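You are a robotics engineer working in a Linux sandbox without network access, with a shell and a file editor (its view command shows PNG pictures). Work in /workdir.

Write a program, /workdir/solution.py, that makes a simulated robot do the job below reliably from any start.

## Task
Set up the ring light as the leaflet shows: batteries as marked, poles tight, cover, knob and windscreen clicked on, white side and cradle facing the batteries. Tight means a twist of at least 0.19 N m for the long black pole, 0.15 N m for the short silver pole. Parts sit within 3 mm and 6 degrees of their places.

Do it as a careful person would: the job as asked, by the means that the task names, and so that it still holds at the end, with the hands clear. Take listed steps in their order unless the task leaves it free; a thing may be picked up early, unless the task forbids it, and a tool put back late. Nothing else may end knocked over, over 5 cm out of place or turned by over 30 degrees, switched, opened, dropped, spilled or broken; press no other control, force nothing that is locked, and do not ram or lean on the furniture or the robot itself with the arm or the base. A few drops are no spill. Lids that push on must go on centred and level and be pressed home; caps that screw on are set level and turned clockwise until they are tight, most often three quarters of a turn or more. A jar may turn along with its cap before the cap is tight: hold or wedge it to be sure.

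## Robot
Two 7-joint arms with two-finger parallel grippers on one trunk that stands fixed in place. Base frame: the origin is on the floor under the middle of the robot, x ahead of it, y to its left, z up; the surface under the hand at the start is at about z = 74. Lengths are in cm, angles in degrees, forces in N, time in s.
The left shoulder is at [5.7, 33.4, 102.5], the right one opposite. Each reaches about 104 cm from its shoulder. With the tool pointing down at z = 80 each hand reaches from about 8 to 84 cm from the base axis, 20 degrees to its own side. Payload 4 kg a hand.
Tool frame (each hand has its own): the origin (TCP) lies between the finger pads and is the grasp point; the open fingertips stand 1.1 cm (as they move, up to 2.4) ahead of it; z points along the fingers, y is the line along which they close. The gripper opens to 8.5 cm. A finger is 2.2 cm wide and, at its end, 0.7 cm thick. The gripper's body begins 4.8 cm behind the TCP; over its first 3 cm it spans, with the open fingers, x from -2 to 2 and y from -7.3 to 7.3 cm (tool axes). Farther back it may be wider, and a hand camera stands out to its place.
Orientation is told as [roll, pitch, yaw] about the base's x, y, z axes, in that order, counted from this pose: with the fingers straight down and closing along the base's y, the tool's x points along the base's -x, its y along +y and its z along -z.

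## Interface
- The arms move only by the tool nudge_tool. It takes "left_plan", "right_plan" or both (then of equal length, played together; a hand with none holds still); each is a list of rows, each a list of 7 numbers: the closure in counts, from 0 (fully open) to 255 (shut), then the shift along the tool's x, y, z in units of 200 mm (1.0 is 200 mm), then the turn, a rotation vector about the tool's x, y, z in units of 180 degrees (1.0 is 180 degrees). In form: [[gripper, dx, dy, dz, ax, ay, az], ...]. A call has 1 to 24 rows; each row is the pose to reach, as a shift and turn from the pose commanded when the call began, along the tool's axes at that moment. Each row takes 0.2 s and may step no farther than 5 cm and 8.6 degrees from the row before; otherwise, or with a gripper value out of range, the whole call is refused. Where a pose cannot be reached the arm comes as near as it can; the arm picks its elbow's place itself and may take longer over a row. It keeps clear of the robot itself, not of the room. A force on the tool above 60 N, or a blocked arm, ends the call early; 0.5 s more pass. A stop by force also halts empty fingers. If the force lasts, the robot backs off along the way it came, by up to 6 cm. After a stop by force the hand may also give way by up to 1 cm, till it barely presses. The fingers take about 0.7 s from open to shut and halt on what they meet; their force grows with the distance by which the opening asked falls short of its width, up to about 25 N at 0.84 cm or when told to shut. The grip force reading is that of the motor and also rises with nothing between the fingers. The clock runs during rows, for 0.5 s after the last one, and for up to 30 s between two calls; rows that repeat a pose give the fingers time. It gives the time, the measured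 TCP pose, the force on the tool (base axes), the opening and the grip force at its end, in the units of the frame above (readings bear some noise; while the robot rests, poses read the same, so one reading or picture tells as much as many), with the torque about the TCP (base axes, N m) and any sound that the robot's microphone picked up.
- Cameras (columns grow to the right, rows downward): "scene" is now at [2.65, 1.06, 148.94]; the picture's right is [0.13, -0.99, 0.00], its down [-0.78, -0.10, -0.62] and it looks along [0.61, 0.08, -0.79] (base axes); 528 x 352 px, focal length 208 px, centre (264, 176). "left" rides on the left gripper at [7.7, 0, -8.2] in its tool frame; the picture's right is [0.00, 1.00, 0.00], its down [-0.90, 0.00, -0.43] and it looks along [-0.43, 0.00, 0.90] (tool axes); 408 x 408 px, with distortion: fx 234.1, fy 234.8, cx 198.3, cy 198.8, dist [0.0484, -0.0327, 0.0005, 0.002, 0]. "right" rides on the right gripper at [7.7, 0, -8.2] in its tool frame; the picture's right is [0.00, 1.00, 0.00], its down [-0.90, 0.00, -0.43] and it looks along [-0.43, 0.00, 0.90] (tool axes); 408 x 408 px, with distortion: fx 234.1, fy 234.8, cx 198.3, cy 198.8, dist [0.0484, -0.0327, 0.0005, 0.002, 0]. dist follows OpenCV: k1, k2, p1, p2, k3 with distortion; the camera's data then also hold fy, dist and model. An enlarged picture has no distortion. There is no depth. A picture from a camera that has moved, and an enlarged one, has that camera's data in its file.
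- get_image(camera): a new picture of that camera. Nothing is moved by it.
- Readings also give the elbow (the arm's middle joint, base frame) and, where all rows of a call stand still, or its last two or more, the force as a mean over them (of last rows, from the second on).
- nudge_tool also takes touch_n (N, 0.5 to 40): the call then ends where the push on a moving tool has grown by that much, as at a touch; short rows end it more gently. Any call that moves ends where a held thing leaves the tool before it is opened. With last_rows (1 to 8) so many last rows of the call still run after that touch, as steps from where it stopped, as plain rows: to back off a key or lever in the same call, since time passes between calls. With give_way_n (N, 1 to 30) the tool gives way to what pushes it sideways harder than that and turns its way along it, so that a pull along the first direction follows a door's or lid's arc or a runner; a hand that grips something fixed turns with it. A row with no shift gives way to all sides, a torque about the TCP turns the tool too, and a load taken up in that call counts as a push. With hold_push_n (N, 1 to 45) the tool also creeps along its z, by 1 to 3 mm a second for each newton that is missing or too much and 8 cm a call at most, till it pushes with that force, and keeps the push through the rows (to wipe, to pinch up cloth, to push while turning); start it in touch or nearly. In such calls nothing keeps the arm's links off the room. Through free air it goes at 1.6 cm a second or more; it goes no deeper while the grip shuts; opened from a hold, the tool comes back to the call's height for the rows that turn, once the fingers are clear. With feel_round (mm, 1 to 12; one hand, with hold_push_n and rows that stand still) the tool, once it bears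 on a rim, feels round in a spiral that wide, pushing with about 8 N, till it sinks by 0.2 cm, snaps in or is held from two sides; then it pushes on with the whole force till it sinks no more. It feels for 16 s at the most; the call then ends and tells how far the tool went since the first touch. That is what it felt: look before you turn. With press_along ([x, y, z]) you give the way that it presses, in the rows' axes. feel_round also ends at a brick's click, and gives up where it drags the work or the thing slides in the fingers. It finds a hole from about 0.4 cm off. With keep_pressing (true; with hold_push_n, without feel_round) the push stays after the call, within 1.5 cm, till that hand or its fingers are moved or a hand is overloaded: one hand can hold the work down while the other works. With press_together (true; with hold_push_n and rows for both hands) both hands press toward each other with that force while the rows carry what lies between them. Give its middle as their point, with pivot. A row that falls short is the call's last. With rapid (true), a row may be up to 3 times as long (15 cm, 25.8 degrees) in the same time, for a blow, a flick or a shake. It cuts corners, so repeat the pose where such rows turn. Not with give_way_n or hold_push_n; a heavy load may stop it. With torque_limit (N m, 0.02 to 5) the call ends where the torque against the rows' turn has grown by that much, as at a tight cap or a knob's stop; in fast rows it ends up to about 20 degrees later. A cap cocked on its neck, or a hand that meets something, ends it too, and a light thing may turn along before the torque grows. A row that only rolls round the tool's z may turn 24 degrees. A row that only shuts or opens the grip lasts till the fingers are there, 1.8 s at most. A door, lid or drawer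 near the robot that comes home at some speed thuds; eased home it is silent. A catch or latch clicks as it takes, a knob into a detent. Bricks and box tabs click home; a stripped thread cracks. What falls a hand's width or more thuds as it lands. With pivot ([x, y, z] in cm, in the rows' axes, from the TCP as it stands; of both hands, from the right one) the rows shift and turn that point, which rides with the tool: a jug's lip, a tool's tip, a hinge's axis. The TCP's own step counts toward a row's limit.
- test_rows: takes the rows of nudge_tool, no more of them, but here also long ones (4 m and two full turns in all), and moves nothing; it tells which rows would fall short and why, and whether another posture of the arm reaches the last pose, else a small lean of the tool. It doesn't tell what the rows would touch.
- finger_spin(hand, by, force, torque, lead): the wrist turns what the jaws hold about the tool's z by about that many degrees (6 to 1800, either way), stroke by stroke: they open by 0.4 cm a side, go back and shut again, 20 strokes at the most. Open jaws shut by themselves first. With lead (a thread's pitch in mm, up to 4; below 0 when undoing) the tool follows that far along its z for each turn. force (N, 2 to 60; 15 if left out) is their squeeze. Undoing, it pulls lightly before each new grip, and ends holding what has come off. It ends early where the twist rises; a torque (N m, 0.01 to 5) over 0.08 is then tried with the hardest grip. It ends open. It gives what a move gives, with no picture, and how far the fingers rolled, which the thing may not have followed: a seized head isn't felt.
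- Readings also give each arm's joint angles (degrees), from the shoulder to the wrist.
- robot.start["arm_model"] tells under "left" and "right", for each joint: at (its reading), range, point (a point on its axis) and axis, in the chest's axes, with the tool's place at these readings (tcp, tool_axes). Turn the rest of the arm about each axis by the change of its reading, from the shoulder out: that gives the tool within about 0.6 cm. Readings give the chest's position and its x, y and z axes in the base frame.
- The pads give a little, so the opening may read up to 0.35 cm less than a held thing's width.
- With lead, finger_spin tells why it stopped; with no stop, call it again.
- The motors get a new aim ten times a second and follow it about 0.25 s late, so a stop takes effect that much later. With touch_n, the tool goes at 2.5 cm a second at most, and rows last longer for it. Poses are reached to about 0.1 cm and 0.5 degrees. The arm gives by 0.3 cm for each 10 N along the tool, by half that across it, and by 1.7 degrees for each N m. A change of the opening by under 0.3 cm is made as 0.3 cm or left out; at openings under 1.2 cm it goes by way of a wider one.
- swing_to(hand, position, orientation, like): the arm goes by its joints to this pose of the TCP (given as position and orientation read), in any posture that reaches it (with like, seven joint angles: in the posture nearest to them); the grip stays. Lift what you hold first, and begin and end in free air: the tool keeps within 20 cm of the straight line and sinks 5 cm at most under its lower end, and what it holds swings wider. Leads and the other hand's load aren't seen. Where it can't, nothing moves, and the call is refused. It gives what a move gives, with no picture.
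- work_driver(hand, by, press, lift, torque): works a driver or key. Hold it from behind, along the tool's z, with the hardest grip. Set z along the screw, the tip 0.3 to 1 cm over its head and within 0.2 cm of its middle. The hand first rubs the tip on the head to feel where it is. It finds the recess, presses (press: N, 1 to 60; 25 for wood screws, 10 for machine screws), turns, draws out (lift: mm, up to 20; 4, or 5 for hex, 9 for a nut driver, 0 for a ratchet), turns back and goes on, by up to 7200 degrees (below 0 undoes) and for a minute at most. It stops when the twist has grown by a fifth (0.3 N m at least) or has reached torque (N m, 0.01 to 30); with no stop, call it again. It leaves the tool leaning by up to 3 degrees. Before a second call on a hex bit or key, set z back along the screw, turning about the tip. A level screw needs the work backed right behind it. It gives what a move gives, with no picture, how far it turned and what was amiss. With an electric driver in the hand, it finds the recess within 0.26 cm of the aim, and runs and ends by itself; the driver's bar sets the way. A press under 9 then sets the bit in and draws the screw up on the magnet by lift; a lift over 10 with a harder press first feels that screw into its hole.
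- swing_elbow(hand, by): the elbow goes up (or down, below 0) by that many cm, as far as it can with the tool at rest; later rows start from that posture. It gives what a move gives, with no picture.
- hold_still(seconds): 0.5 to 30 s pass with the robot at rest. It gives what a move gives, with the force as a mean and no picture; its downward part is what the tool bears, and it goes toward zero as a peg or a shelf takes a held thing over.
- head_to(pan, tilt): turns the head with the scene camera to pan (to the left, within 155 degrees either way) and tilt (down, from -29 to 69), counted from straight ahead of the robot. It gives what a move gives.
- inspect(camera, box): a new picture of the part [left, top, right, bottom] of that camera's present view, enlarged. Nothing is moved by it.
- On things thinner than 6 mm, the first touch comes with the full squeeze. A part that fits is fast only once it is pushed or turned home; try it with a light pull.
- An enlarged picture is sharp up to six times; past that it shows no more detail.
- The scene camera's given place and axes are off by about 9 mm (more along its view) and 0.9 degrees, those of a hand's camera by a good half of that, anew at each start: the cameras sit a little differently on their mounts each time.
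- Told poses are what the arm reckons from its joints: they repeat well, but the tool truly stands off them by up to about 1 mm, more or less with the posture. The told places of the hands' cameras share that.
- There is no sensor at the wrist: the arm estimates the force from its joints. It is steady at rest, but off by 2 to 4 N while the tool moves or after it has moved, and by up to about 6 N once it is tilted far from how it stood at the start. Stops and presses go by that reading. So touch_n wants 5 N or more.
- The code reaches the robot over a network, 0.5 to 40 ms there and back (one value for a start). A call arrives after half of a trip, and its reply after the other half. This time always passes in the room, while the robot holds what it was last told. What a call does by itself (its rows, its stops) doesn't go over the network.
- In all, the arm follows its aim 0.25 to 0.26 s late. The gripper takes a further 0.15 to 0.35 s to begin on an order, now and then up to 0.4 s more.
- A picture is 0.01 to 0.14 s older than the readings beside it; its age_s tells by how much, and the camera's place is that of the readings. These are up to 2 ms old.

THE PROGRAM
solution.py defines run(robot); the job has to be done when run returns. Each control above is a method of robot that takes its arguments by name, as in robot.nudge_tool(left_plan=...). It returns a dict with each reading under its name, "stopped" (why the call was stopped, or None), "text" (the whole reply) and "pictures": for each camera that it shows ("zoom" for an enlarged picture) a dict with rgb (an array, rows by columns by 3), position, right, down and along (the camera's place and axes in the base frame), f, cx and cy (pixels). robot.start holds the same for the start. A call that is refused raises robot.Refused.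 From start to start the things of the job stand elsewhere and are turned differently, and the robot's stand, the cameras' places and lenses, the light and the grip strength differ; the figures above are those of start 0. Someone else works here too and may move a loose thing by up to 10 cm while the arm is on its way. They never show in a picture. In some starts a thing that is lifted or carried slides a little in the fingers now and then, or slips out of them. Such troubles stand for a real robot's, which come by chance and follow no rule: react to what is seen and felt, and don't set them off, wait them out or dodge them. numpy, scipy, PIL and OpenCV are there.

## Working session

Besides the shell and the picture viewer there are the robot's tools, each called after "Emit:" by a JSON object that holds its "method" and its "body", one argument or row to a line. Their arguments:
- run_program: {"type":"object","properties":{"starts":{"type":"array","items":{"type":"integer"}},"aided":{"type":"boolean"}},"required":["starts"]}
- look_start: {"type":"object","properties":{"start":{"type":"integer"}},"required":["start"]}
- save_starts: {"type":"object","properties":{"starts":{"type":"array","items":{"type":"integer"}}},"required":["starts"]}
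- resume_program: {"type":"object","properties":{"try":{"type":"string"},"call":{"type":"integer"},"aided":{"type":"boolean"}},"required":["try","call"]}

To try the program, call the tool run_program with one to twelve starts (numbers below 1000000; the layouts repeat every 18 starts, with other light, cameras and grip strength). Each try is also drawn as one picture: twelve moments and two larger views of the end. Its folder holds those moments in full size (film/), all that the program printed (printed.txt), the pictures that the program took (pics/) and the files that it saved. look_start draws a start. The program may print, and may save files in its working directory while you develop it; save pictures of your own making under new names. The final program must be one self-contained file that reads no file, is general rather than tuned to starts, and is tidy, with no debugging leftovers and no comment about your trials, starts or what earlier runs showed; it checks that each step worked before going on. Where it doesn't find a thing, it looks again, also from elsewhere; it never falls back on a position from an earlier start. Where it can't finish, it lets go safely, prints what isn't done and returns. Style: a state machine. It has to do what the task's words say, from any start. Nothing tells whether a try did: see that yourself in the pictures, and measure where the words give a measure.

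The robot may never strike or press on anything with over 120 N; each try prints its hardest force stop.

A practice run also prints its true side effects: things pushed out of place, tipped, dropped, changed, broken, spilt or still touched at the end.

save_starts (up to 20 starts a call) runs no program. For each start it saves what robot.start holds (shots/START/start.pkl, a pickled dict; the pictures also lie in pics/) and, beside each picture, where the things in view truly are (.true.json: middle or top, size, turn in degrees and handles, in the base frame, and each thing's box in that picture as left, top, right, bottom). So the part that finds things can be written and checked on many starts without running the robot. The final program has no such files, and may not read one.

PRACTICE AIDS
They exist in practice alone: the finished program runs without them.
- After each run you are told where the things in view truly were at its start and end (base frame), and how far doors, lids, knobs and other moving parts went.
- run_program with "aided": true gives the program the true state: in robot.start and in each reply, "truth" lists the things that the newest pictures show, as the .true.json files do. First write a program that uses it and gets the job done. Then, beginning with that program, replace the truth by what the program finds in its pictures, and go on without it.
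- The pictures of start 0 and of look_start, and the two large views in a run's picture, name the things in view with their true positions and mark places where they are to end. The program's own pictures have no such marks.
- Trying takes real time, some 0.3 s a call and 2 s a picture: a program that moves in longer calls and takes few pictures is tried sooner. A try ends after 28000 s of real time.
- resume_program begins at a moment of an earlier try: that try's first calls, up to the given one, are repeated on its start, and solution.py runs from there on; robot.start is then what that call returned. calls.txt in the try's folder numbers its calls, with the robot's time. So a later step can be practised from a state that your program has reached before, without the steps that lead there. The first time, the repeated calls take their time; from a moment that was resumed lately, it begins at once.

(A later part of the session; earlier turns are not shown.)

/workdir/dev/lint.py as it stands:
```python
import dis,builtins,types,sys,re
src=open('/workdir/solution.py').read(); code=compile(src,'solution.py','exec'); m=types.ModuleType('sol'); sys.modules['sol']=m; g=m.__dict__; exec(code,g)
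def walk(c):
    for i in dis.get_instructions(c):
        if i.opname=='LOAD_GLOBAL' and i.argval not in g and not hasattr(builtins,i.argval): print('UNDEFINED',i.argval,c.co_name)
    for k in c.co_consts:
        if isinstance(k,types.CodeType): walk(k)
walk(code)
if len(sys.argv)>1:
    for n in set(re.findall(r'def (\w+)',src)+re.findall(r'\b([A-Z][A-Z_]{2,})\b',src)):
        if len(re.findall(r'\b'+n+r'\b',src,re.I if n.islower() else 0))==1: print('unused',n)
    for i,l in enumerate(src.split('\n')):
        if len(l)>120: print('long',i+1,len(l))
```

```bash
cd /workdir && ls && wc -l src/* && cat dev/build.sh && cat dev/harness.py
```

```text
dev
pics
runs
shots
solution.py
src
start0
v
   337 src/a_geometry.py
   160 src/b_shapes.py
   209 src/c_arm.py
   291 src/d_view.py
   257 src/e_search.py
   207 src/f_scene.py
   128 src/g_motion.py
   306 src/h_grips.py
   418 src/i_job.py
  2313 total
#!/bin/bash
# build.sh [final] | [STOP_AT QUIT_AT RESUME]
cd /workdir
if [ "$1" = final ]; then cat src/*.py | grep -v '# dev$' > solution.py
else (cat src/*.py dev/harness.py; echo "STOP_AT=${1:-0}; QUIT_AT=${2:-99}; RESUME='$3'; DROPS={$DROPS}") > solution.py; fi
python dev/lint.py; wc -l solution.py


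# ---- development harness
import os, pickle, time, glob, traceback, sys, copy
np.set_printoptions(precision=2, suppress=True, linewidth=220)
cv2.setNumThreads(1)
_NAMES={'ring light foot':'foot','crossbar':'crossbar','small light ring':'ring','phone cradle':'cradle','microphone':'microphone','battery':'battery','battery cover':'cover','dimmer knob':'knob','long black pole':'black pole','short silver pole':'silver pole','foam windscreen':'windscreen','battery parts board':'board','ring parts board':'board'}
class _D: file=None; calls=0; truth=[]; t=0; t0=time.time(); pics=0; stop=None; job=None
def log(*a,quiet=False):
    if not quiet: print(*a,file=_D.file or sys.stdout,flush=True)
def pose_text(p): return '%s %s'%(p[:3,3].round(2),turn_of(p).round(1))
def describe(b):
    if hasattr(b,'grip'):
        T=b; pick=T.part.pose@T.grip; put=T.target@invert(T.held)
        return '%s %s final=%s cost %.1f w %.1f tilt %.0f>%.0f grip %s pick %s put %s'%(T.part.name,T.arm.side,T.final,T.cost,T.width,angle_between(pick[:3,2],-EZ),angle_between(put[:3,2],-EZ),T.grip[:3,3],pick[:3,3],put[:3,3])
    s='%s yaw %.1f tilt %.1f'%(b.centre,heading(b.pose[:,2 if abs(b.pose[2,2])<.7 else 0]),angle_between(b.pose[:3,2],EZ))
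    c=[t for t in _D.truth if _NAMES.get(t['name'])==b.name]
    if c:
        t=min(c,key=lambda t:length(t['centre']-b.centre)); s+=' | err %s yaw %d tilt %d'%(b.centre-t['centre'],t['yaw'],t['tilt'])
    return s
class _Proxy:
    def __init__(s,robot): s._r=robot; s.Refused=robot.Refused; s.start=robot.start
    def __getattr__(s,name):
        def call(**k):
            _D.calls+=1
            try: r=getattr(s._r,name)(**k)
            except s.Refused as e: log('      #%d REFUSED'%_D.calls,name,e); raise
            if name=='inspect':
                new=r.get('truth') or []
                if r.get('t',0)-_D.t>.01 or _D.moved: _D.truth=[]
                _D.moved=False; _D.t=r.get('t',0)+5; _D.truth+=new
                c=dict(r['pictures']['zoom']); c['rgb']=cv2.imencode('.png',c['rgb'])[1]
                pickle.dump((k['camera'],c,_plain(_D.job.link.readings),new),open('rec/v%04d.pkl'%_D.calls,'wb'))
            elif name=='test_rows':
                if 'fall short' in r['text']: log('      #%d test'%_D.calls,r['text'][:200])
            else:
                _D.moved=True
                h=k.get('hand') or ('left' if 'left_plan' in k else 'right'); o={a:(round(b,2) if isinstance(b,float) else b) for a,b in k.items() if a in('touch_n','hold_push_n','feel_round','torque')}
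                log('      #%d %s %s%s t=%.0f'%(_D.calls,name[:5],h[0],len(k.get(h+'_plan','')) or '',r['t']),o or '',np.array(r[h+'_position']),'F',np.array(r[h+'_contact_force']),'w',r[h+'_opening'],r[h+'_grasp_force'],r.get('heard') or '',r.get('fingers rolled') or '',(r['stopped'] or '').replace('the force on the tool changed by as much as was asked','TOUCH|').split('|')[0][:150])
            return r
        return call
_D.moved=True
def _plain(r): return {k:v for k,v in r.items() if k not in('pictures','text','truth')}
class _Pk(pickle.Pickler):
    def persistent_id(s,o):
        if isinstance(o,_Proxy): return ('robot',)
        if isinstance(o,Step): return ('step',[x is o for x in STEPS].index(True))
        if isinstance(o,State): return ('state',o.name)
        if isinstance(o,Shape):
            for k,v in SHAPES.items():
                if v is o: return ('shape',k)
        if isinstance(o,type) and globals().get(o.__name__) is o: return ('class',o.__name__)
class _Up(pickle.Unpickler):
    def persistent_load(s,p):
        return s.robot if p[0]=='robot' else STEPS[p[1]] if p[0]=='step' else State[p[1]] if p[0]=='state' else SHAPES[p[1]] if p[0]=='shape' else globals()[p[1]]
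def load_job(f,robot=None):
    u=_Up(open(f,'rb')); u.robot=robot; J=u.load(); J.scene.__dict__.setdefault('phantoms',[]); return J
def checkpoint(job):
    log('%s %s call %d t=%.0f real %.0f'%(job.state.name,job.step and job.step.name,_D.calls,job.link.readings['t'],time.time()-_D.t0))
    job.link.readings=_plain(job.link.readings)
    for l in job.eyes.lenses.values(): l['rgb']=np.zeros(l['rgb'].shape[:2]+(0,))
    _Pk(open('rec/s%04d_%s.pkl'%(_D.calls,job.state.name),'wb')).dump(job)
    if os.path.exists('/workdir/STOP') or os.path.exists('STOP') or STOP_AT and len(job.done)>=STOP_AT or job.setbacks>=QUIT_AT and job.state==State.RECOVER: raise KeyboardInterrupt
_print=print
def print(*a,**k):
    if 'file' in k or not _D.file or ', ' not in str(a[0])[:12]: _print(*a,**k)
    if 'file' not in k and _D.file: log('!!',*a)
_follow=Arm.follow; _D.dropped=set()
def _drop_follow(arm,poses,**k):
    J=_D.job
    if J and J.state==State.CARRY and arm is J.transfer.arm and J.transfer.part not in _D.dropped:
        _D.dropped.add(J.transfer.part); dice=np.random.default_rng()
        if dice.random()<DROPS.get(J.transfer.part.name,DROPS.get('*',0)):
            n=int(dice.integers(2,min(len(poses),20)+1)); _follow(arm,poses[:n]); c=arm.closure
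            arm.set_opening(arm.opening+1.2); arm.set_opening(WIDE_OPEN*(1-c/255)); arm.play(arm.still_rows(3))
            raise Setback('TEST DROP %s'%arm.pose[:3,3].round())
    return _follow(arm,poses,**k)
Arm.follow=_drop_follow
def run(robot):
    _D.file=open('log.txt','w'); _D.t0=time.time(); os.makedirs('rec',exist_ok=True); proxy=_Proxy(robot)
    if robot.start['t']>1:
        f=RESUME; job=load_job(f,proxy); _D.calls=int(os.path.basename(f)[1:5])
        log('resume',f,job.link.readings['t'],robot.start['t'])
        if 'left_position' in robot.start: job.link.readings=robot.start
    else: job=Job(proxy)
    _D.job=job
    try: job.run()
    except KeyboardInterrupt: print('halted',len(job.done))
    except Exception: log(traceback.format_exc()); print('CRASH',traceback.format_exc()[-400:])
    log('END real %.0f'%(time.time()-_D.t0))
```

```bash
cd /workdir && cat src/i_job.py
```

```text
# ----------------------------------------------------------------------------- the job

# For the left hand's camera: where it is, what it looks at, and to which side of the hand it stands.
LOOKOUTS = (((62, 44, 109), (62, 22, 74), EY), ((78, 28, 110), (63, 26, 74), EX),
            ((69, 12, 110), (54, 8, 74), EX), ((56, 6, 109), (62, 26, 74), -EY))
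PARKED = ((38, 48, 114), (64, -4, 84), (-0.4, 1, 0))
ASIDE = ((22, 70, 116), (48, 36, 78), (-0.6, 1, 0))
# How far the lookouts are shifted on each round of a search.
ROUNDS = ((0, 0, 0), (-14, 12, 2), (3, -7, 3))
HOVER, FIRST_LOOK = 0.8, 1.2
SOFT_OPENING = 3.1
# How far the microphone's square peg is turned from where it seems to fit, on each attempt to put it in.
PEG_TWISTS = (0, 0, 9, -9, 18, -18)
MOST_SETBACKS, MOST_MOVES = 8, 10

State = enum.Enum('State', 'SURVEY CHOOSE DRAW_NEAR APPROACH GRIP CARRY ALIGN LOWER RELEASE CHECK '
                           'CLICK SCREW VERIFY RECOVER FINISH')


class Job:
    """The state machine: each state is a method that returns the next state, or raises a Setback."""

    def __init__(self, robot):
        self.link = Link(robot)
        self.arms = {side: Arm(self.link, side) for side in SIDES}
        self.eyes, self.scene = Eyes(self.link, self.arms), Scene()
        self.state, self.done = State.SURVEY, []
        self.transfer = self.origin = self.doubted = None
        self.holding = False
        self.setbacks = self.moves = self.replans = self.snaps = self.verified = 0

    @property
    def step(self):
        return next((step for step in STEPS if step not in self.done), None)

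    def run(self):
        while self.state:
            checkpoint(self)  # dev
            try:
                self.state = getattr(self, self.state.name.lower())()
            except Setback as setback:
                print(f'{self.state.name.lower()}, {self.step.name if self.step else "at the end"}: {setback}')
                self.setbacks += 1
                self.state = State.RECOVER if self.setbacks < MOST_SETBACKS + 3 else None
        undone = [step.name for step in STEPS if step not in self.done]
        print('Not done: ' + ', '.join(undone) if undone else 'The ring light is set up.')

    # Getting about

    def lookout(self, arm, place, offset=(0, 0, 0)):
        """The tool pose for a camera place that is told for the left hand."""
        mirror = np.array([1, arm.sign, 1])
        eye, target = ((np.add(point, offset) * mirror + self.eyes.gaze[1] * EY) for point in place[:2])
        along = unit(target - eye)
        camera = frame_along(along, np.cross(along, mirror * place[2]), eye)
        return arm.drawn_in((camera @ invert(CAMERA_MOUNT))[None])[0]

    def other(self, arm):
        return next(other for other in self.arms.values() if other is not arm)

    def travel(self, arm, goal):
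        """Takes a hand, with what it holds, along a free route to a pose."""
        if np.all(np.less(apart(arm.pose, goal), (0.2, 1))):
            return
        part = self.transfer.part if self.holding and arm is self.transfer.arm else None
        load = part and part.at(self.transfer.held)
        free = routes(arm, arm.pose, goal, self.scene.around(part), arm.opening, load, self.other(arm))
        route = next(filter(arm.can_follow, itertools.islice(free, 8)), None)
        if route is None:
            raise Setback('there is no free route')
        arm.follow(route)
        if apart(arm.pose, route[-1])[0] > 0.6:
            raise Setback('the arm fell short')

    def park(self, arm, *poses):
        """Sends a hand to where it watches the work, or aside if the other one needs the room at some poses."""
        other, parked = self.other(arm), self.lookout(arm, PARKED)
        crowded = arm_gaps(other, np.array([other.pose, *poses]), arm, parked).min() < 7
        self.travel(arm, self.lookout(arm, ASIDE) if crowded else parked)

    def park_both(self):
        for arm in sorted(self.arms.values(), key=lambda arm: arm.sign * arm.pose[1, 3]):
            self.park(arm)

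    def reset(self, arm):
        """Lifts a hand straight up and swings it to its parking place, into the usual posture."""
        raised = shift(z=max(108 - arm.pose[2, 3], 0)) @ arm.pose
        arm.follow(arm.drawn_in(line(arm.pose, raised, 2.0, ROW_TURN)))
        arm.swing(self.lookout(arm, PARKED))

    def come_before(self, arm, pose, width, part):
        """Brings the open hand to where its way to a grip begins."""
        entry = way_out(arm, pose, width, part, self.scene.around(part))
        if not entry:
            raise Setback(f'the hand has no room at the {part.name}')
        self.park(self.other(arm), pose, shift(z=12) @ pose)
        arm.set_opening(entry[0])
        self.travel(arm, entry[1][-1])
        arm.tare()

    def leave(self, arm, width, part):
        """Opens the hand and takes it clear of a part."""
        straight_back = (width + 0.9, [arm.pose @ shift(z=-4)])
        opening, way = way_out(arm, arm.pose, width, part, self.scene.around(part)) or straight_back
        arm.set_opening(opening)
        arm.follow(arm.drawn_in(line(arm.pose, way[-1], 0.7, ROW_TURN)))

    def planner(self):
        return Planner(list(self.arms.values()), self.scene.around(), 0.7 * min(self.setbacks, 4))

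    def look_at(self, part):
        return self.eyes.zoomed(part.centre, part.shape.radius + 3.5)

    def complete(self):
        self.done.append(self.step)
        self.setbacks = self.moves = 0
        return State.CHOOSE

    # The states

    def survey(self):
        """Looks over the table from many sides, and from yet others while something is missing."""
        views = []
        for arm in () if self.scene.found else self.arms.values():
            views.append(self.eyes.wide(arm.side))
            self.reset(arm)
        self.park_both()
        for offset in ROUNDS:
            for arm in self.arms.values():
                poses = np.array([self.lookout(arm, place, offset) for place in LOOKOUTS])
                roomy = clearance(self.scene.around(), poses, padded_hand(WIDE_OPEN), 3.0) > 2
                for pose in (*poses[roomy & np.isfinite(arm.strain(poses))], self.lookout(arm, PARKED)):
                    self.travel(arm, pose)
                    views.append(self.eyes.wide(arm.side))
            self.scene.take_stock(views + self.eyes.overview(), self.doubted)
            if not self.scene.missing:
                break
        return State.CHOOSE

    def choose(self):
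        """Decides what comes next for the leaflet's present step."""
        step, scene = self.step, self.scene
        if not step and self.verified < 3:
            return State.VERIFY
        if not step or self.setbacks >= MOST_SETBACKS or self.moves >= MOST_MOVES:
            return State.FINISH
        if not self.replans and not scene.review(self.eyes.overview()):
            return State.SURVEY
        parts = [part for part in scene.loose if part.name == step.name]
        if scene.foot.pose is None or not parts and step not in scene.mounted:
            self.setbacks += 3
            raise Setback('not found: ' + ', '.join(thing.name for thing in scene.missing))
        if step in scene.mounted:
            return State.SCREW if step.twist else State.CLICK
        planner = self.planner()
        if not self.done and not self.moves and planner.foot_shift(scene.foot) is not None:
            return State.DRAW_NEAR
        parts.sort(key=lambda part: planner.source(part).costs.min())
        plans = (planner.next_transfer(part, step.depth + HOVER, scene.loose, scene.coming()) for part in parts)
        self.transfer = next(filter(None, plans), None)
        if not self.transfer:
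            scene.mistrust(step.name, parts[0].centre)
            self.doubted = parts[0]
            raise Setback('no grip was found')
        log('  plan', describe(self.transfer))  # dev
        self.doubted = self.transfer.part
        return State.APPROACH

    def draw_near(self):
        """Slides the foot, by its post, to where the hands can screw the poles on."""
        foot, planner = self.scene.foot, self.planner()
        self.moves += 1
        way, (poses, widths, flaws) = planner.foot_shift(foot), grips('foot')
        arm, pose = planner.handiest(foot, foot.pose @ poses, widths[0], flaws)
        self.come_before(arm, pose, widths[0], foot)
        self.watch_assembly(self.look_at(foot))
        if arm.creep(pose) > 0.4:
            raise Setback('the hand met something')
        arm.set_opening(0)
        arm.move(shift(*way) @ arm.pose, 0.4)
        foot.pose = shift(*way) @ foot.pose
        self.leave(arm, widths[0], foot)
        self.scene.forget(foot)
        return State.SURVEY

    def approach(self):
        """Comes close to the part and looks whether it still lies as the plan assumed."""
        move = self.transfer
        planned, place = move.part.pose @ move.grip, move.part.centre
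        self.come_before(move.arm, planned, move.width, move.part)
        if not self.scene.relocate(move.part, self.look_at(move.part)):
            self.scene.mistrust(move.part.name, place)
            raise Setback(f'the {move.part.name} is not where it was')
        distance, angle = apart(planned, move.part.pose @ move.grip)
        log('  moved %.2f %.1f' % (distance, angle))  # dev
        fits = self.planner().has_grip(move.arm, move.part, move.part.pose @ move.grip, move.width)
        if distance < 0.5 + 0.5 * self.replans and angle < 5 + 5 * self.replans and fits:
            self.replans = 0
            return State.GRIP
        self.replans += 1
        if self.replans > 4:
            raise Setback(f'the {move.part.name} is not seen clearly')
        return State.CHOOSE

    def grip(self):
        """Closes the hand on the part and lifts it a little."""
        move, arm = self.transfer, self.transfer.arm
        pose = move.part.pose @ move.grip
        self.come_before(arm, pose, move.width, move.part)
        if arm.creep(pose) > 0.45:
            raise Setback('the hand met something')
        arm.set_opening(SOFT_OPENING if move.part.name == 'windscreen' else 0)
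        if not move.is_held:
            raise Setback(f'the fingers missed the {move.part.name}')
        self.holding, self.origin, self.moves = True, pose @ move.held, self.moves + 1
        move.held = invert(arm.pose) @ self.origin
        arm.move(shift(z=move.lift) @ arm.pose, 0.5)
        return State.CARRY

    def carry(self):
        """Takes the part to a little above its place."""
        move = self.transfer
        above = shift(z=move.hover + FIRST_LOOK) @ move.placing
        self.park(self.other(move.arm), above, shift(z=10) @ above)
        self.travel(move.arm, above)
        self.park(self.other(move.arm))
        return State.ALIGN

    def watch_assembly(self, views):
        if not self.scene.measure_assembly(views):
            self.scene.forget(self.scene.foot)
            raise Setback('the foot is not where it was')

    def anchors(self):
        """The things relative to which the carried part is to be placed."""
        if self.transfer.final:
            return [self.scene.foot, *self.scene.mounted.values()]
        return self.scene.named('board', 'holders')

    def align(self):
        """Sees how the part lies in the hand and where its place is, till it hangs straight above it."""
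        move, arm, part = self.transfer, self.transfer.arm, self.transfer.part
        for look in range(4):
            part.pose = arm.pose @ move.held
            views = self.eyes.zoomed(part.centre - move.hover / 2 * EZ, part.shape.radius + 4)
            if move.final:
                self.watch_assembly(views)
                move.target = self.scene.seat(self.step) @ turn((part.name == 'microphone') * PEG_TWISTS[move.jams] * EZ)
            backing = self.scene.measure_held(part, arm.pose, views, self.anchors())
            log('    held', round(backing, 2), describe(part), 'in hand', pose_text(invert(arm.pose) @ part.pose @ invert(move.held)), 'views', *[v.offset for v in views])  # dev
            if backing < STILL_THERE:
                raise Setback(f'the {part.name} is not seen in the hand')
            move.held = invert(arm.pose) @ respun(part.name, part.pose, move.target)
            if not self.planner().has_grip(arm, part, move.placing, move.width, -0.35):
                return self.respin()
            above = shift(z=move.hover) @ move.placing
            distance, angle = apart(arm.pose, above)
            log('  align %.2f %.1f' % (distance, angle), above[:3, 3] - arm.pose[:3, 3])  # dev
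            arm.move(above, 0.5)
            if distance < 0.12 and angle < 1.5 or not (move.final or part.name in HOLDERS):
                break
        arm.tare()
        return State.LOWER

    def respin(self):
        """Chooses another way round to put down a part that lies in the hand otherwise than planned."""
        move, planner = self.transfer, self.planner()
        poses = [pose for pose in move.target @ spins(move.part.name) @ invert(move.held)
                 if planner.has_grip(move.arm, move.part, pose, move.width, -0.2)]
        strain, best = ranked([(-np.inf, None)] + [
            (-move.arm.strain(np.array([pose, shift(z=move.hover) @ pose])).max(), pose) for pose in poses])[0]
        self.moves += 1
        if np.isinf(strain) or self.moves > MOST_MOVES:
            raise Setback(f'the {move.part.name} has slid too far in the fingers')
        move.held = invert(best) @ move.target
        return State.CARRY

    def lower(self):
        """Lowers the part into its place, feeling for the way in if it stops on a rim."""
        move, arm, step = self.transfer, self.transfer.arm, self.step
        self.snaps = self.link.snaps
        arm.creep(shift(z=-0.3) @ move.placing)
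        log('  height %.2f' % move.height(arm.pose))  # dev
        if not (move.final or move.part.name in HOLDERS) or not move.is_held:
            return State.RELEASE
        height, proud = move.height(arm.pose), move.final * step.proud
        if height > proud + 0.12:
            height = move.height(arm.press(7))
            log('  height %.2f' % height)  # dev
        if height > proud + 0.35:
            height = move.height(arm.press(10, feel_round=4))
            log('  FELT height %.2f' % height)  # dev
        if height > proud + 0.35:
            arm.move(shift(z=move.hover + FIRST_LOOK - height) @ arm.pose, 0.5)
            move.jams += 1
            if move.jams >= (len(PEG_TWISTS) if move.part.name == 'microphone' else 3):
                raise Setback(f'the {move.part.name} does not go in')
            return State.ALIGN
        if move.final and step.click and self.link.snaps == self.snaps:
            arm.press(step.click)
            log('  height %.2f' % move.height(arm.pose), self.link.snaps - self.snaps)  # dev
        return State.RELEASE

    def release(self):
        """Lets go of the part; one that is in the crossbar first steers that square to the foot."""
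        move, arm = self.transfer, self.transfer.arm
        if move.final and self.step.parent == 'crossbar':
            before = self.scene.seat(self.step)
            self.scene.square_up('crossbar')
            move.target = self.scene.seat(self.step)
            if apart(before, move.target)[0] > 0.12:
                arm.move(move.target @ invert(before) @ arm.pose, 0.2)
        move.part.pose, self.holding = move.target, False
        self.leave(arm, move.width, move.part)
        return State.CHECK if move.final else State.CHOOSE

    def is_seated(self, step, part, rise=0.0, slack=1.0, unseen=False):
        """Looks, also from afar, whether a part sits in its seat or that much above it."""
        anchors = [body for body in (self.scene.foot, *self.scene.mounted.values()) if body is not part]
        for _ in range(2):
            views = self.look_at(part)
            self.watch_assembly(views)
            part.pose = seat = shift(z=rise) @ self.scene.seat(step)
            backing, samples = self.scene.measure(part, stiffness((0.3, 0.3, 0.3, 3, 3, 5)), views, anchors)
            distance, angle = apart(seat, respun(part.name, part.pose, seat))
            log('  seated? %.2f n%d %.2f %.1f' % (backing, samples, distance, angle), pose_text(invert(seat) @ part.pose), describe(part))  # dev
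            if backing > STILL_THERE and distance < 0.28 * slack and angle < 4.5 * slack:
                return True
            self.park_both()
        return unseen and samples < 20

    def check(self):
        """Looks whether the part has stayed in its seat."""
        step, part, clicked = self.step, self.transfer.part, self.link.snaps > self.snaps
        if not self.is_seated(step, part, 0 if clicked else step.proud, 2 if step.proud else 1):
            raise Setback(f'the {part.name} is not in its seat')
        self.scene.mount(step, part)
        if step.twist:
            return State.SCREW
        return State.CLICK if step.click and not clicked else self.complete()

    def click(self):
        """Presses a part home with the shut fingers."""
        part = self.scene.mounted[self.step]
        top = np.append(part.centre[:2], (placed_balls(part) @ (0, 0, 1, 1)).max())
        poses = np.array([frame(TOOL_DOWN, top) @ spin @ turn(tilt * EY) @ shift(z=-fingertip(0))
                          for spin in spins('hand') for tilt in (0, -15, 15, -30, 30)])
        arm, pose = self.planner().handiest(part, poses, 0)
        self.come_before(arm, pose, 0, part)
        arm.creep(shift(z=-0.2) @ pose)
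        arm.press(self.step.click * (1.1 + 0.1 * self.setbacks))
        self.leave(arm, 0, part)
        clicked = self.link.snaps > self.snaps
        if not self.is_seated(self.step, part, slack=1 + clicked):
            self.give_up_seat(self.step)
        if not clicked and self.setbacks < 2:
            raise Setback('no click was heard')
        return self.complete()

    def screw(self):
        """Takes a pole from above and turns it until it is tight."""
        part = self.scene.mounted[self.step]
        point, _, width, _ = PINCHES[part.name][0]
        arm, pose = self.planner().handiest(part, screwing_poses(part), width)
        self.come_before(arm, pose, width, part)
        self.watch_assembly(self.look_at(part))
        if arm.creep(frame(pose[:3, :3], apply(part.pose, point))) > 0.45:
            raise Setback('the hand met something')
        arm.set_opening(0)
        twist = float(np.clip(0.0105 * arm.reading('grasp_force'), self.step.twist + 0.05, 0.34))
        tight = abs(arm.opening - width) < 0.5 and arm.screw(twist)
        self.leave(arm, width, part)
        arm.unwind()
        if tight and self.is_seated(self.step, part):
            return self.complete()
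        if not self.is_seated(self.step, part, self.step.proud / 2, 2):
            self.give_up_seat(self.step)
        raise Setback(f'the {part.name} is not screwed home')

    def give_up_seat(self, step):
        """Takes a part that was mounted for a loose one again."""
        self.doubted = self.scene.mounted.pop(step)
        self.done = [other for other in self.done if other is not step]
        raise Setback(f'the {step.name} is not in its seat')

    def verify(self):
        """With the hands clear, looks whether the parts that could be lifted off are all still in their seats."""
        self.park_both()
        self.verified += 1
        for step, part in list(self.scene.mounted.items()):
            if step.parent != 'foot' and not step.twist and not self.is_seated(step, part, 0, 1.2 + bool(step.click), True):
                self.give_up_seat(step)
        return State.FINISH

    def recover(self):
        """Puts back what the hand holds, gets the hands clear and looks anew."""
        move, self.replans = self.transfer, 0
        if self.holding and move.is_held and move.target is not self.origin:
            move.target, move.hover, move.final, move.jams = self.origin, move.lift, False, 0
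            return State.CARRY
        for arm in self.arms.values():
            if apart(arm.pose, self.lookout(arm, PARKED))[0] > 1:
                if self.holding and arm is move.arm and arm.opening > 0.3:
                    arm.creep(shift(z=TABLE_HEIGHT + 2.5 - arm.pose[2, 3]) @ arm.pose)
                self.holding = False
                arm.set_opening(arm.opening + 0.9)
                arm.follow(arm.drawn_in(line(arm.pose, arm.pose @ shift(z=-4), 0.7, ROW_TURN)))
                self.reset(arm)
        return State.SURVEY if self.setbacks < MOST_SETBACKS else State.FINISH

    def finish(self):
        self.park_both()


def run(robot):
    Job(robot).run()
```

```bash
cd /workdir && rm -f STOP && dev/build.sh 0 6 && free -m && df -h /workdir | tail -1 && du -sh runs
```

```text
2404 solution.py
               total        used        free      shared  buff/cache   available
Mem:            3984         378        3251          13         593        3606
Swap:              0           0           0
/dev/vda        252G  3.9G   78G   5% /
2.6G	runs
```

Emit:
{"method": "run_program", "body": {
  "starts": [7,10,11,13,14,15],
  "aided": true
}}

```text
start 7: the program ran to its end; ended at 1041 s after 634 calls; force stops 0; side effects: light mic on the floor; picture: runs/024_start7/film.png
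truly, at the start (base frame, cm): ring light foot middle [58.5, -8.0, 77.8], turned -90.0 degrees; crossbar middle [64.9, 16.1, 76.3], turned -92.0 degrees; small light ring middle [61.7, -34.1, 84.4], turned -82.0 degrees; phone cradle middle [50.6, -40.2, 79.6], turned -82.0 degrees; microphone middle [68.6, -23.7, 75.4], turned 103.0 degrees; battery middle [55.3, 27.8, 75.8], turned -75.0 degrees; battery middle [60.4, 23.8, 75.8], turned -88.0 degrees; battery middle [57.6, 20.0, 75.8], turned 59.0 degrees; battery cover middle [56.2, 6.1, 76.7], turned 179.0 degrees; dimmer knob middle [60.5, 30.7, 75.3], turned 30.0 degrees; long black pole middle [56.6, -31.7, 79.3], turned 115.0 degrees; short silver pole middle [55.8, -42.7, 78.6], turned 122.0 degrees; foam windscreen middle [44.6, -28.7, 77.0], turned -110.0 degrees; ring parts board middle [54.9, -32.0, 75.5], turned -82.0 degrees; battery parts board middle [58.4, 16.4, 74.9], turned -92.0 degrees
truly, at the end (base frame, cm): ring light foot middle [58.5, -8.0, 77.8], turned -90.0 degrees; crossbar middle [64.0, -8.0, 79.8], turned -90.0 degrees; small light ring middle [48.6, -27.7, 84.4], turned -38.0 degrees; phone cradle middle [63.8, 2.5, 83.5], turned -91.0 degrees; microphone middle [50.4, 62.4, 1.1], turned -164.0 degrees; battery middle [52.5, -5.5, 76.3], turned -90.0 degrees; battery middle [58.5, -5.5, 76.3], turned -90.0 degrees; battery middle [55.5, -5.5, 76.4], turned -90.0 degrees; battery cover middle [55.5, -5.5, 77.2], turned 90.0 degrees; dimmer knob middle [54.0, -12.5, 76.8], turned -106.0 degrees; long black pole middle [64.0, -8.0, 84.4], turned -178.0 degrees; short silver pole middle [64.0, -8.0, 90.7], turned 166.0 degrees; foam windscreen middle [44.6, -28.7, 77.0], turned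 -110.0 degrees; battery parts board middle [58.4, 16.4, 74.9], turned -92.0 degrees; ring parts board middle [54.9, -32.0, 75.5], turned -82.0 degrees
halted 9

start 10: the program ran to its end; ended at 944 s after 640 calls; force stops 0; side effects: none; picture: runs/024_start10/film.png
truly, at the start (base frame, cm): ring light foot middle [54.5, 1.9, 77.8], turned 99.0 degrees; crossbar middle [62.5, 26.5, 76.3], turned -90.0 degrees; small light ring middle [63.1, -26.9, 84.4], turned -90.0 degrees; phone cradle middle [51.3, -31.4, 79.6], turned -90.0 degrees; microphone middle [45.0, -21.8, 78.2], turned 154.0 degrees; battery middle [57.5, 42.9, 74.7], turned 159.0 degrees; battery middle [42.9, 43.7, 74.7], turned 41.0 degrees; battery middle [67.7, 15.3, 74.7], turned -91.0 degrees; battery cover middle [51.5, 19.5, 76.7], turned -90.0 degrees; dimmer knob middle [54.9, 25.8, 76.0], turned 66.0 degrees; long black pole middle [72.5, -29.2, 75.2], turned 83.0 degrees; short silver pole middle [53.6, -11.6, 78.6], turned 14.0 degrees; foam windscreen middle [53.3, -20.9, 77.0], turned -22.0 degrees; ring parts board middle [56.6, -23.9, 75.5], turned -90.0 degrees; battery parts board middle [56.0, 26.5, 74.9], turned -90.0 degrees
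truly, at the end (base frame, cm): ring light foot middle [54.5, 1.9, 77.8], turned 99.0 degrees; crossbar middle [49.1, 1.0, 79.8], turned -81.0 degrees; small light ring middle [49.1, 1.0, 101.5], turned 99.0 degrees; phone cradle middle [51.0, -9.3, 83.5], turned 99.0 degrees; microphone middle [47.5, 11.4, 83.2], turned -171.0 degrees; battery middle [57.8, -0.1, 76.3], turned 99.0 degrees; battery middle [60.8, 0.4, 76.3], turned 99.0 degrees; battery middle [54.9, -0.6, 76.5], turned 101.0 degrees; battery cover middle [57.8, -0.1, 77.2], turned -81.0 degrees; dimmer knob middle [58.2, 7.1, 76.8], turned 41.0 degrees; long black pole middle [49.1, 1.0, 84.4], turned -36.0 degrees; short silver pole middle [49.1, 1.0, 90.7], turned 30.0 degrees; foam windscreen middle [47.5, 11.4, 87.1], turned -49.0 degrees; ring parts board middle [56.6, -23.9, 75.5], turned -90.0 degrees; battery parts board middle [56.0, 26.5, 74.9], turned -90.0 degrees
The ring light is set up.

start 11: the program ran to its end; ended at 945 s after 586 calls; force stops 0; side effects: none; picture: runs/024_start11/film.png
truly, at the start (base frame, cm): ring light foot middle [64.7, 2.8, 77.8], turned 1.0 degrees; crossbar middle [77.5, 23.6, 76.3], turned 91.0 degrees; small light ring middle [76.6, -26.0, 84.4], turned -93.0 degrees; phone cradle middle [64.6, -29.8, 79.6], turned -93.0 degrees; microphone middle [73.8, -5.5, 75.0], turned -4.0 degrees; battery middle [73.6, 43.3, 74.7], turned -138.0 degrees; battery middle [71.7, 29.8, 75.8], turned -21.0 degrees; battery middle [65.8, 27.2, 75.8], turned 119.0 degrees; battery cover middle [66.1, 20.1, 76.7], turned -93.0 degrees; dimmer knob middle [70.6, 41.1, 75.3], turned -22.0 degrees; long black pole middle [71.9,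 -28.5, 79.3], turned 131.0 degrees; foam windscreen middle [71.9, -22.7, 77.0], turned -24.0 degrees; battery parts board middle [70.9, 26.9, 74.9], turned -93.0 degrees
truly, at the end (base frame, cm): ring light foot middle [64.7, 2.8, 77.8], turned 1.0 degrees; crossbar middle [64.6, 8.3, 79.8], turned -179.0 degrees; small light ring middle [65.3, -17.3, 84.4], turned 177.0 degrees; phone cradle middle [54.2, 7.9, 83.5], turned 1.0 degrees; microphone middle [73.8, -5.5, 75.0], turned -4.0 degrees; battery middle [62.2, -0.2, 76.3], turned 0.0 degrees; battery middle [62.2, 2.8, 76.3], turned 1.0 degrees; battery middle [62.3, -3.2, 76.3], turned 1.0 degrees; battery cover middle [62.2, -0.2, 77.2], turned -179.0 degrees; dimmer knob middle [69.3, -1.6, 76.8], turned -132.0 degrees; long black pole middle [64.6, 8.3, 84.4], turned 144.0 degrees; short silver pole middle [64.6, 8.3, 90.7], turned -141.0 degrees; foam windscreen middle [71.9, -22.7, 77.0], turned -24.0 degrees
halted 9

start 13: the program did not end by itself; ended at 22470 s after 12572 calls; force stops 0; side effects: none; picture: runs/024_start13/film.png
truly, at the start (base frame, cm): ring light foot middle [68.5, -3.0, 77.8], turned -90.0 degrees; crossbar middle [74.8, 21.1, 76.3], turned -83.0 degrees; small light ring middle [74.0, -29.3, 84.4], turned -83.0 degrees; phone cradle middle [62.8, -35.1, 79.6], turned -83.0 degrees; microphone middle [69.5, -18.8, 79.3], turned -26.0 degrees; battery middle [55.1, 30.9, 75.3], turned 154.0 degrees; battery middle [57.8, 22.0, 75.8], turned 115.0 degrees; battery middle [68.8, 22.8, 75.8], turned -94.0 degrees; battery cover middle [59.7, 13.3, 76.7], turned 70.0 degrees; dimmer knob middle [62.7, 34.1, 74.9], turned 108.0 degrees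; long black pole middle [57.1, -45.5, 75.2], turned -18.0 degrees; short silver pole middle [72.3, -14.0, 78.6], turned -118.0 degrees; foam windscreen middle [53.7, -17.0, 76.4], turned -91.0 degrees; ring parts board middle [67.2, -27.0, 75.5], turned -83.0 degrees; battery parts board middle [68.4, 20.3, 74.9], turned -83.0 degrees
truly, at the end (base frame, cm): ring light foot middle [68.5, -3.0, 77.8], turned -90.0 degrees; crossbar middle [74.8, 21.1, 76.3], turned -83.0 degrees; small light ring middle [74.0, -29.3, 84.4], turned -83.0 degrees; phone cradle middle [62.8, -35.1, 79.6], turned -83.0 degrees; microphone middle [69.5, -18.8, 79.3], turned -26.0 degrees; battery middle [55.1, 30.9, 75.3], turned 154.0 degrees; battery middle [57.8, 22.0, 75.8], turned 115.0 degrees; battery middle [68.8, 22.8, 75.8], turned -94.0 degrees; battery cover middle [59.7, 13.3, 76.7], turned 70.0 degrees; dimmer knob middle [62.7, 34.1, 74.9], turned 108.0 degrees; long black pole middle [57.1, -45.5, 75.2], turned -18.0 degrees; short silver pole middle [72.3, -14.0, 78.6], turned -118.0 degrees; foam windscreen middle [53.7, -17.0, 76.4], turned -91.0 degrees

start 14: the program ran to its end; ended at 725 s after 488 calls; force stops 0; side effects: none; picture: runs/024_start14/film.png
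truly, at the start (base frame, cm): ring light foot middle [63.5, 12.0, 77.8], turned -90.0 degrees; crossbar middle [71.4, 33.8, 76.3], turned -94.0 degrees; small light ring middle [70.0, -16.7, 84.4], turned -95.0 degrees; phone cradle middle [57.8, -20.2, 79.6], turned -95.0 degrees; microphone middle [67.1, 0.8, 78.2], turned 164.0 degrees; battery middle [60.3, 37.1, 75.8], turned -57.0 degrees; battery middle [60.4, 48.1, 75.8], turned 10.0 degrees; battery middle [66.4, 47.3, 75.8], turned -80.0 degrees; battery cover middle [54.4, 26.6, 76.7], turned 130.0 degrees; dimmer knob middle [65.8, 38.5, 76.0], turned -160.0 degrees; long black pole middle [62.4, -11.6, 79.3], turned 99.0 degrees; short silver pole middle [54.8, -3.2, 78.6], turned 171.0 degrees; foam windscreen middle [49.1, -30.9, 75.7], turned 80.0 degrees; battery parts board middle [61.0, 35.6, 74.9], turned -91.0 degrees; ring parts board middle [63.7, -13.2, 75.5], turned -95.0 degrees
truly, at the end (base frame, cm): ring light foot middle [63.5, 12.0, 77.8], turned -90.0 degrees; crossbar middle [69.0, 12.1, 79.8], turned 90.0 degrees; small light ring middle [69.0, 12.0, 101.5], turned -90.0 degrees; phone cradle middle [68.7, 22.5, 83.5], turned -90.0 degrees; microphone middle [69.1, 1.5, 83.2], turned 0.0 degrees; battery middle [57.5, 14.5, 76.3], turned -90.0 degrees; battery middle [60.5, 14.5, 76.3], turned -90.0 degrees; battery middle [63.5, 14.5, 76.3], turned -90.0 degrees; battery cover middle [60.5, 14.5, 77.2], turned 90.0 degrees; dimmer knob middle [59.0, 7.5, 76.8], turned 179.0 degrees; long black pole middle [69.0, 12.0, 84.4], turned 108.0 degrees; short silver pole middle [69.0, 12.0, 90.7], turned -175.0 degrees; foam windscreen middle [69.1, 1.5, 87.1], turned -121.0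 degrees; battery parts board middle [61.0, 35.6, 74.9], turned -91.0 degrees
The ring light is set up.

start 15: the program did not end by itself; ended at 19052 s after 11178 calls; force stops 0; side effects: none; picture: runs/024_start15/film.png
truly, at the start (base frame, cm): ring light foot middle [58.5, 7.0, 77.8], turned -90.0 degrees; crossbar middle [62.9, 40.6, 76.3], turned 86.0 degrees; small light ring middle [65.4, -18.5, 84.4], turned -83.0 degrees; phone cradle middle [54.2, -24.4, 79.6], turned -83.0 degrees; microphone middle [53.7, -7.3, 79.3], turned 10.0 degrees; battery middle [61.6, 20.7, 75.8], turned 114.0 degrees; battery middle [50.1, 47.4, 74.7], turned -130.0 degrees; battery middle [47.3, 49.2, 74.7], turned 8.0 degrees; battery cover middle [52.8, 23.0, 76.7], turned -9.0 degrees; dimmer knob middle [44.1, 18.9, 75.4], turned -93.0 degrees; long black pole middle [60.6, -34.5, 75.3], turned 16.0 degrees; short silver pole middle [58.6, -24.3, 78.6], turned -10.0 degrees; foam windscreen middle [44.5, -19.6, 75.7], turned 107.0 degrees; battery parts board middle [56.0, 31.3, 74.9], turned -91.0 degrees; ring parts board middle [58.6, -16.3, 75.5], turned -83.0 degrees
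truly, at the end (base frame, cm): ring light foot middle [58.5, 7.0, 77.8], turned -90.0 degrees; crossbar middle [62.9, 40.6, 76.3], turned 86.0 degrees; small light ring middle [65.4, -18.5, 84.4], turned -83.0 degrees; phone cradle middle [54.2, -24.4, 79.6], turned -83.0 degrees; microphone middle [53.7, -7.3, 79.3], turned 10.0 degrees; battery middle [61.6, 20.7, 75.8], turned 114.0 degrees; battery middle [50.1, 47.4, 74.7], turned -130.0 degrees; battery middle [47.3, 49.2, 74.7], turned 8.0 degrees; battery cover middle [52.8, 23.0, 76.7], turned -9.0 degrees; dimmer knob middle [44.1, 18.9, 75.4], turned -93.0 degrees; long black pole middle [60.6, -34.5, 75.3], turned 16.0 degrees; short silver pole middle [58.6, -24.3, 78.6], turned -10.0 degrees; foam windscreen middle [44.5, -19.6, 75.7], turned 107.0 degrees; ring parts board middle [58.6, -16.3, 75.5], turned -83.0 degrees
```

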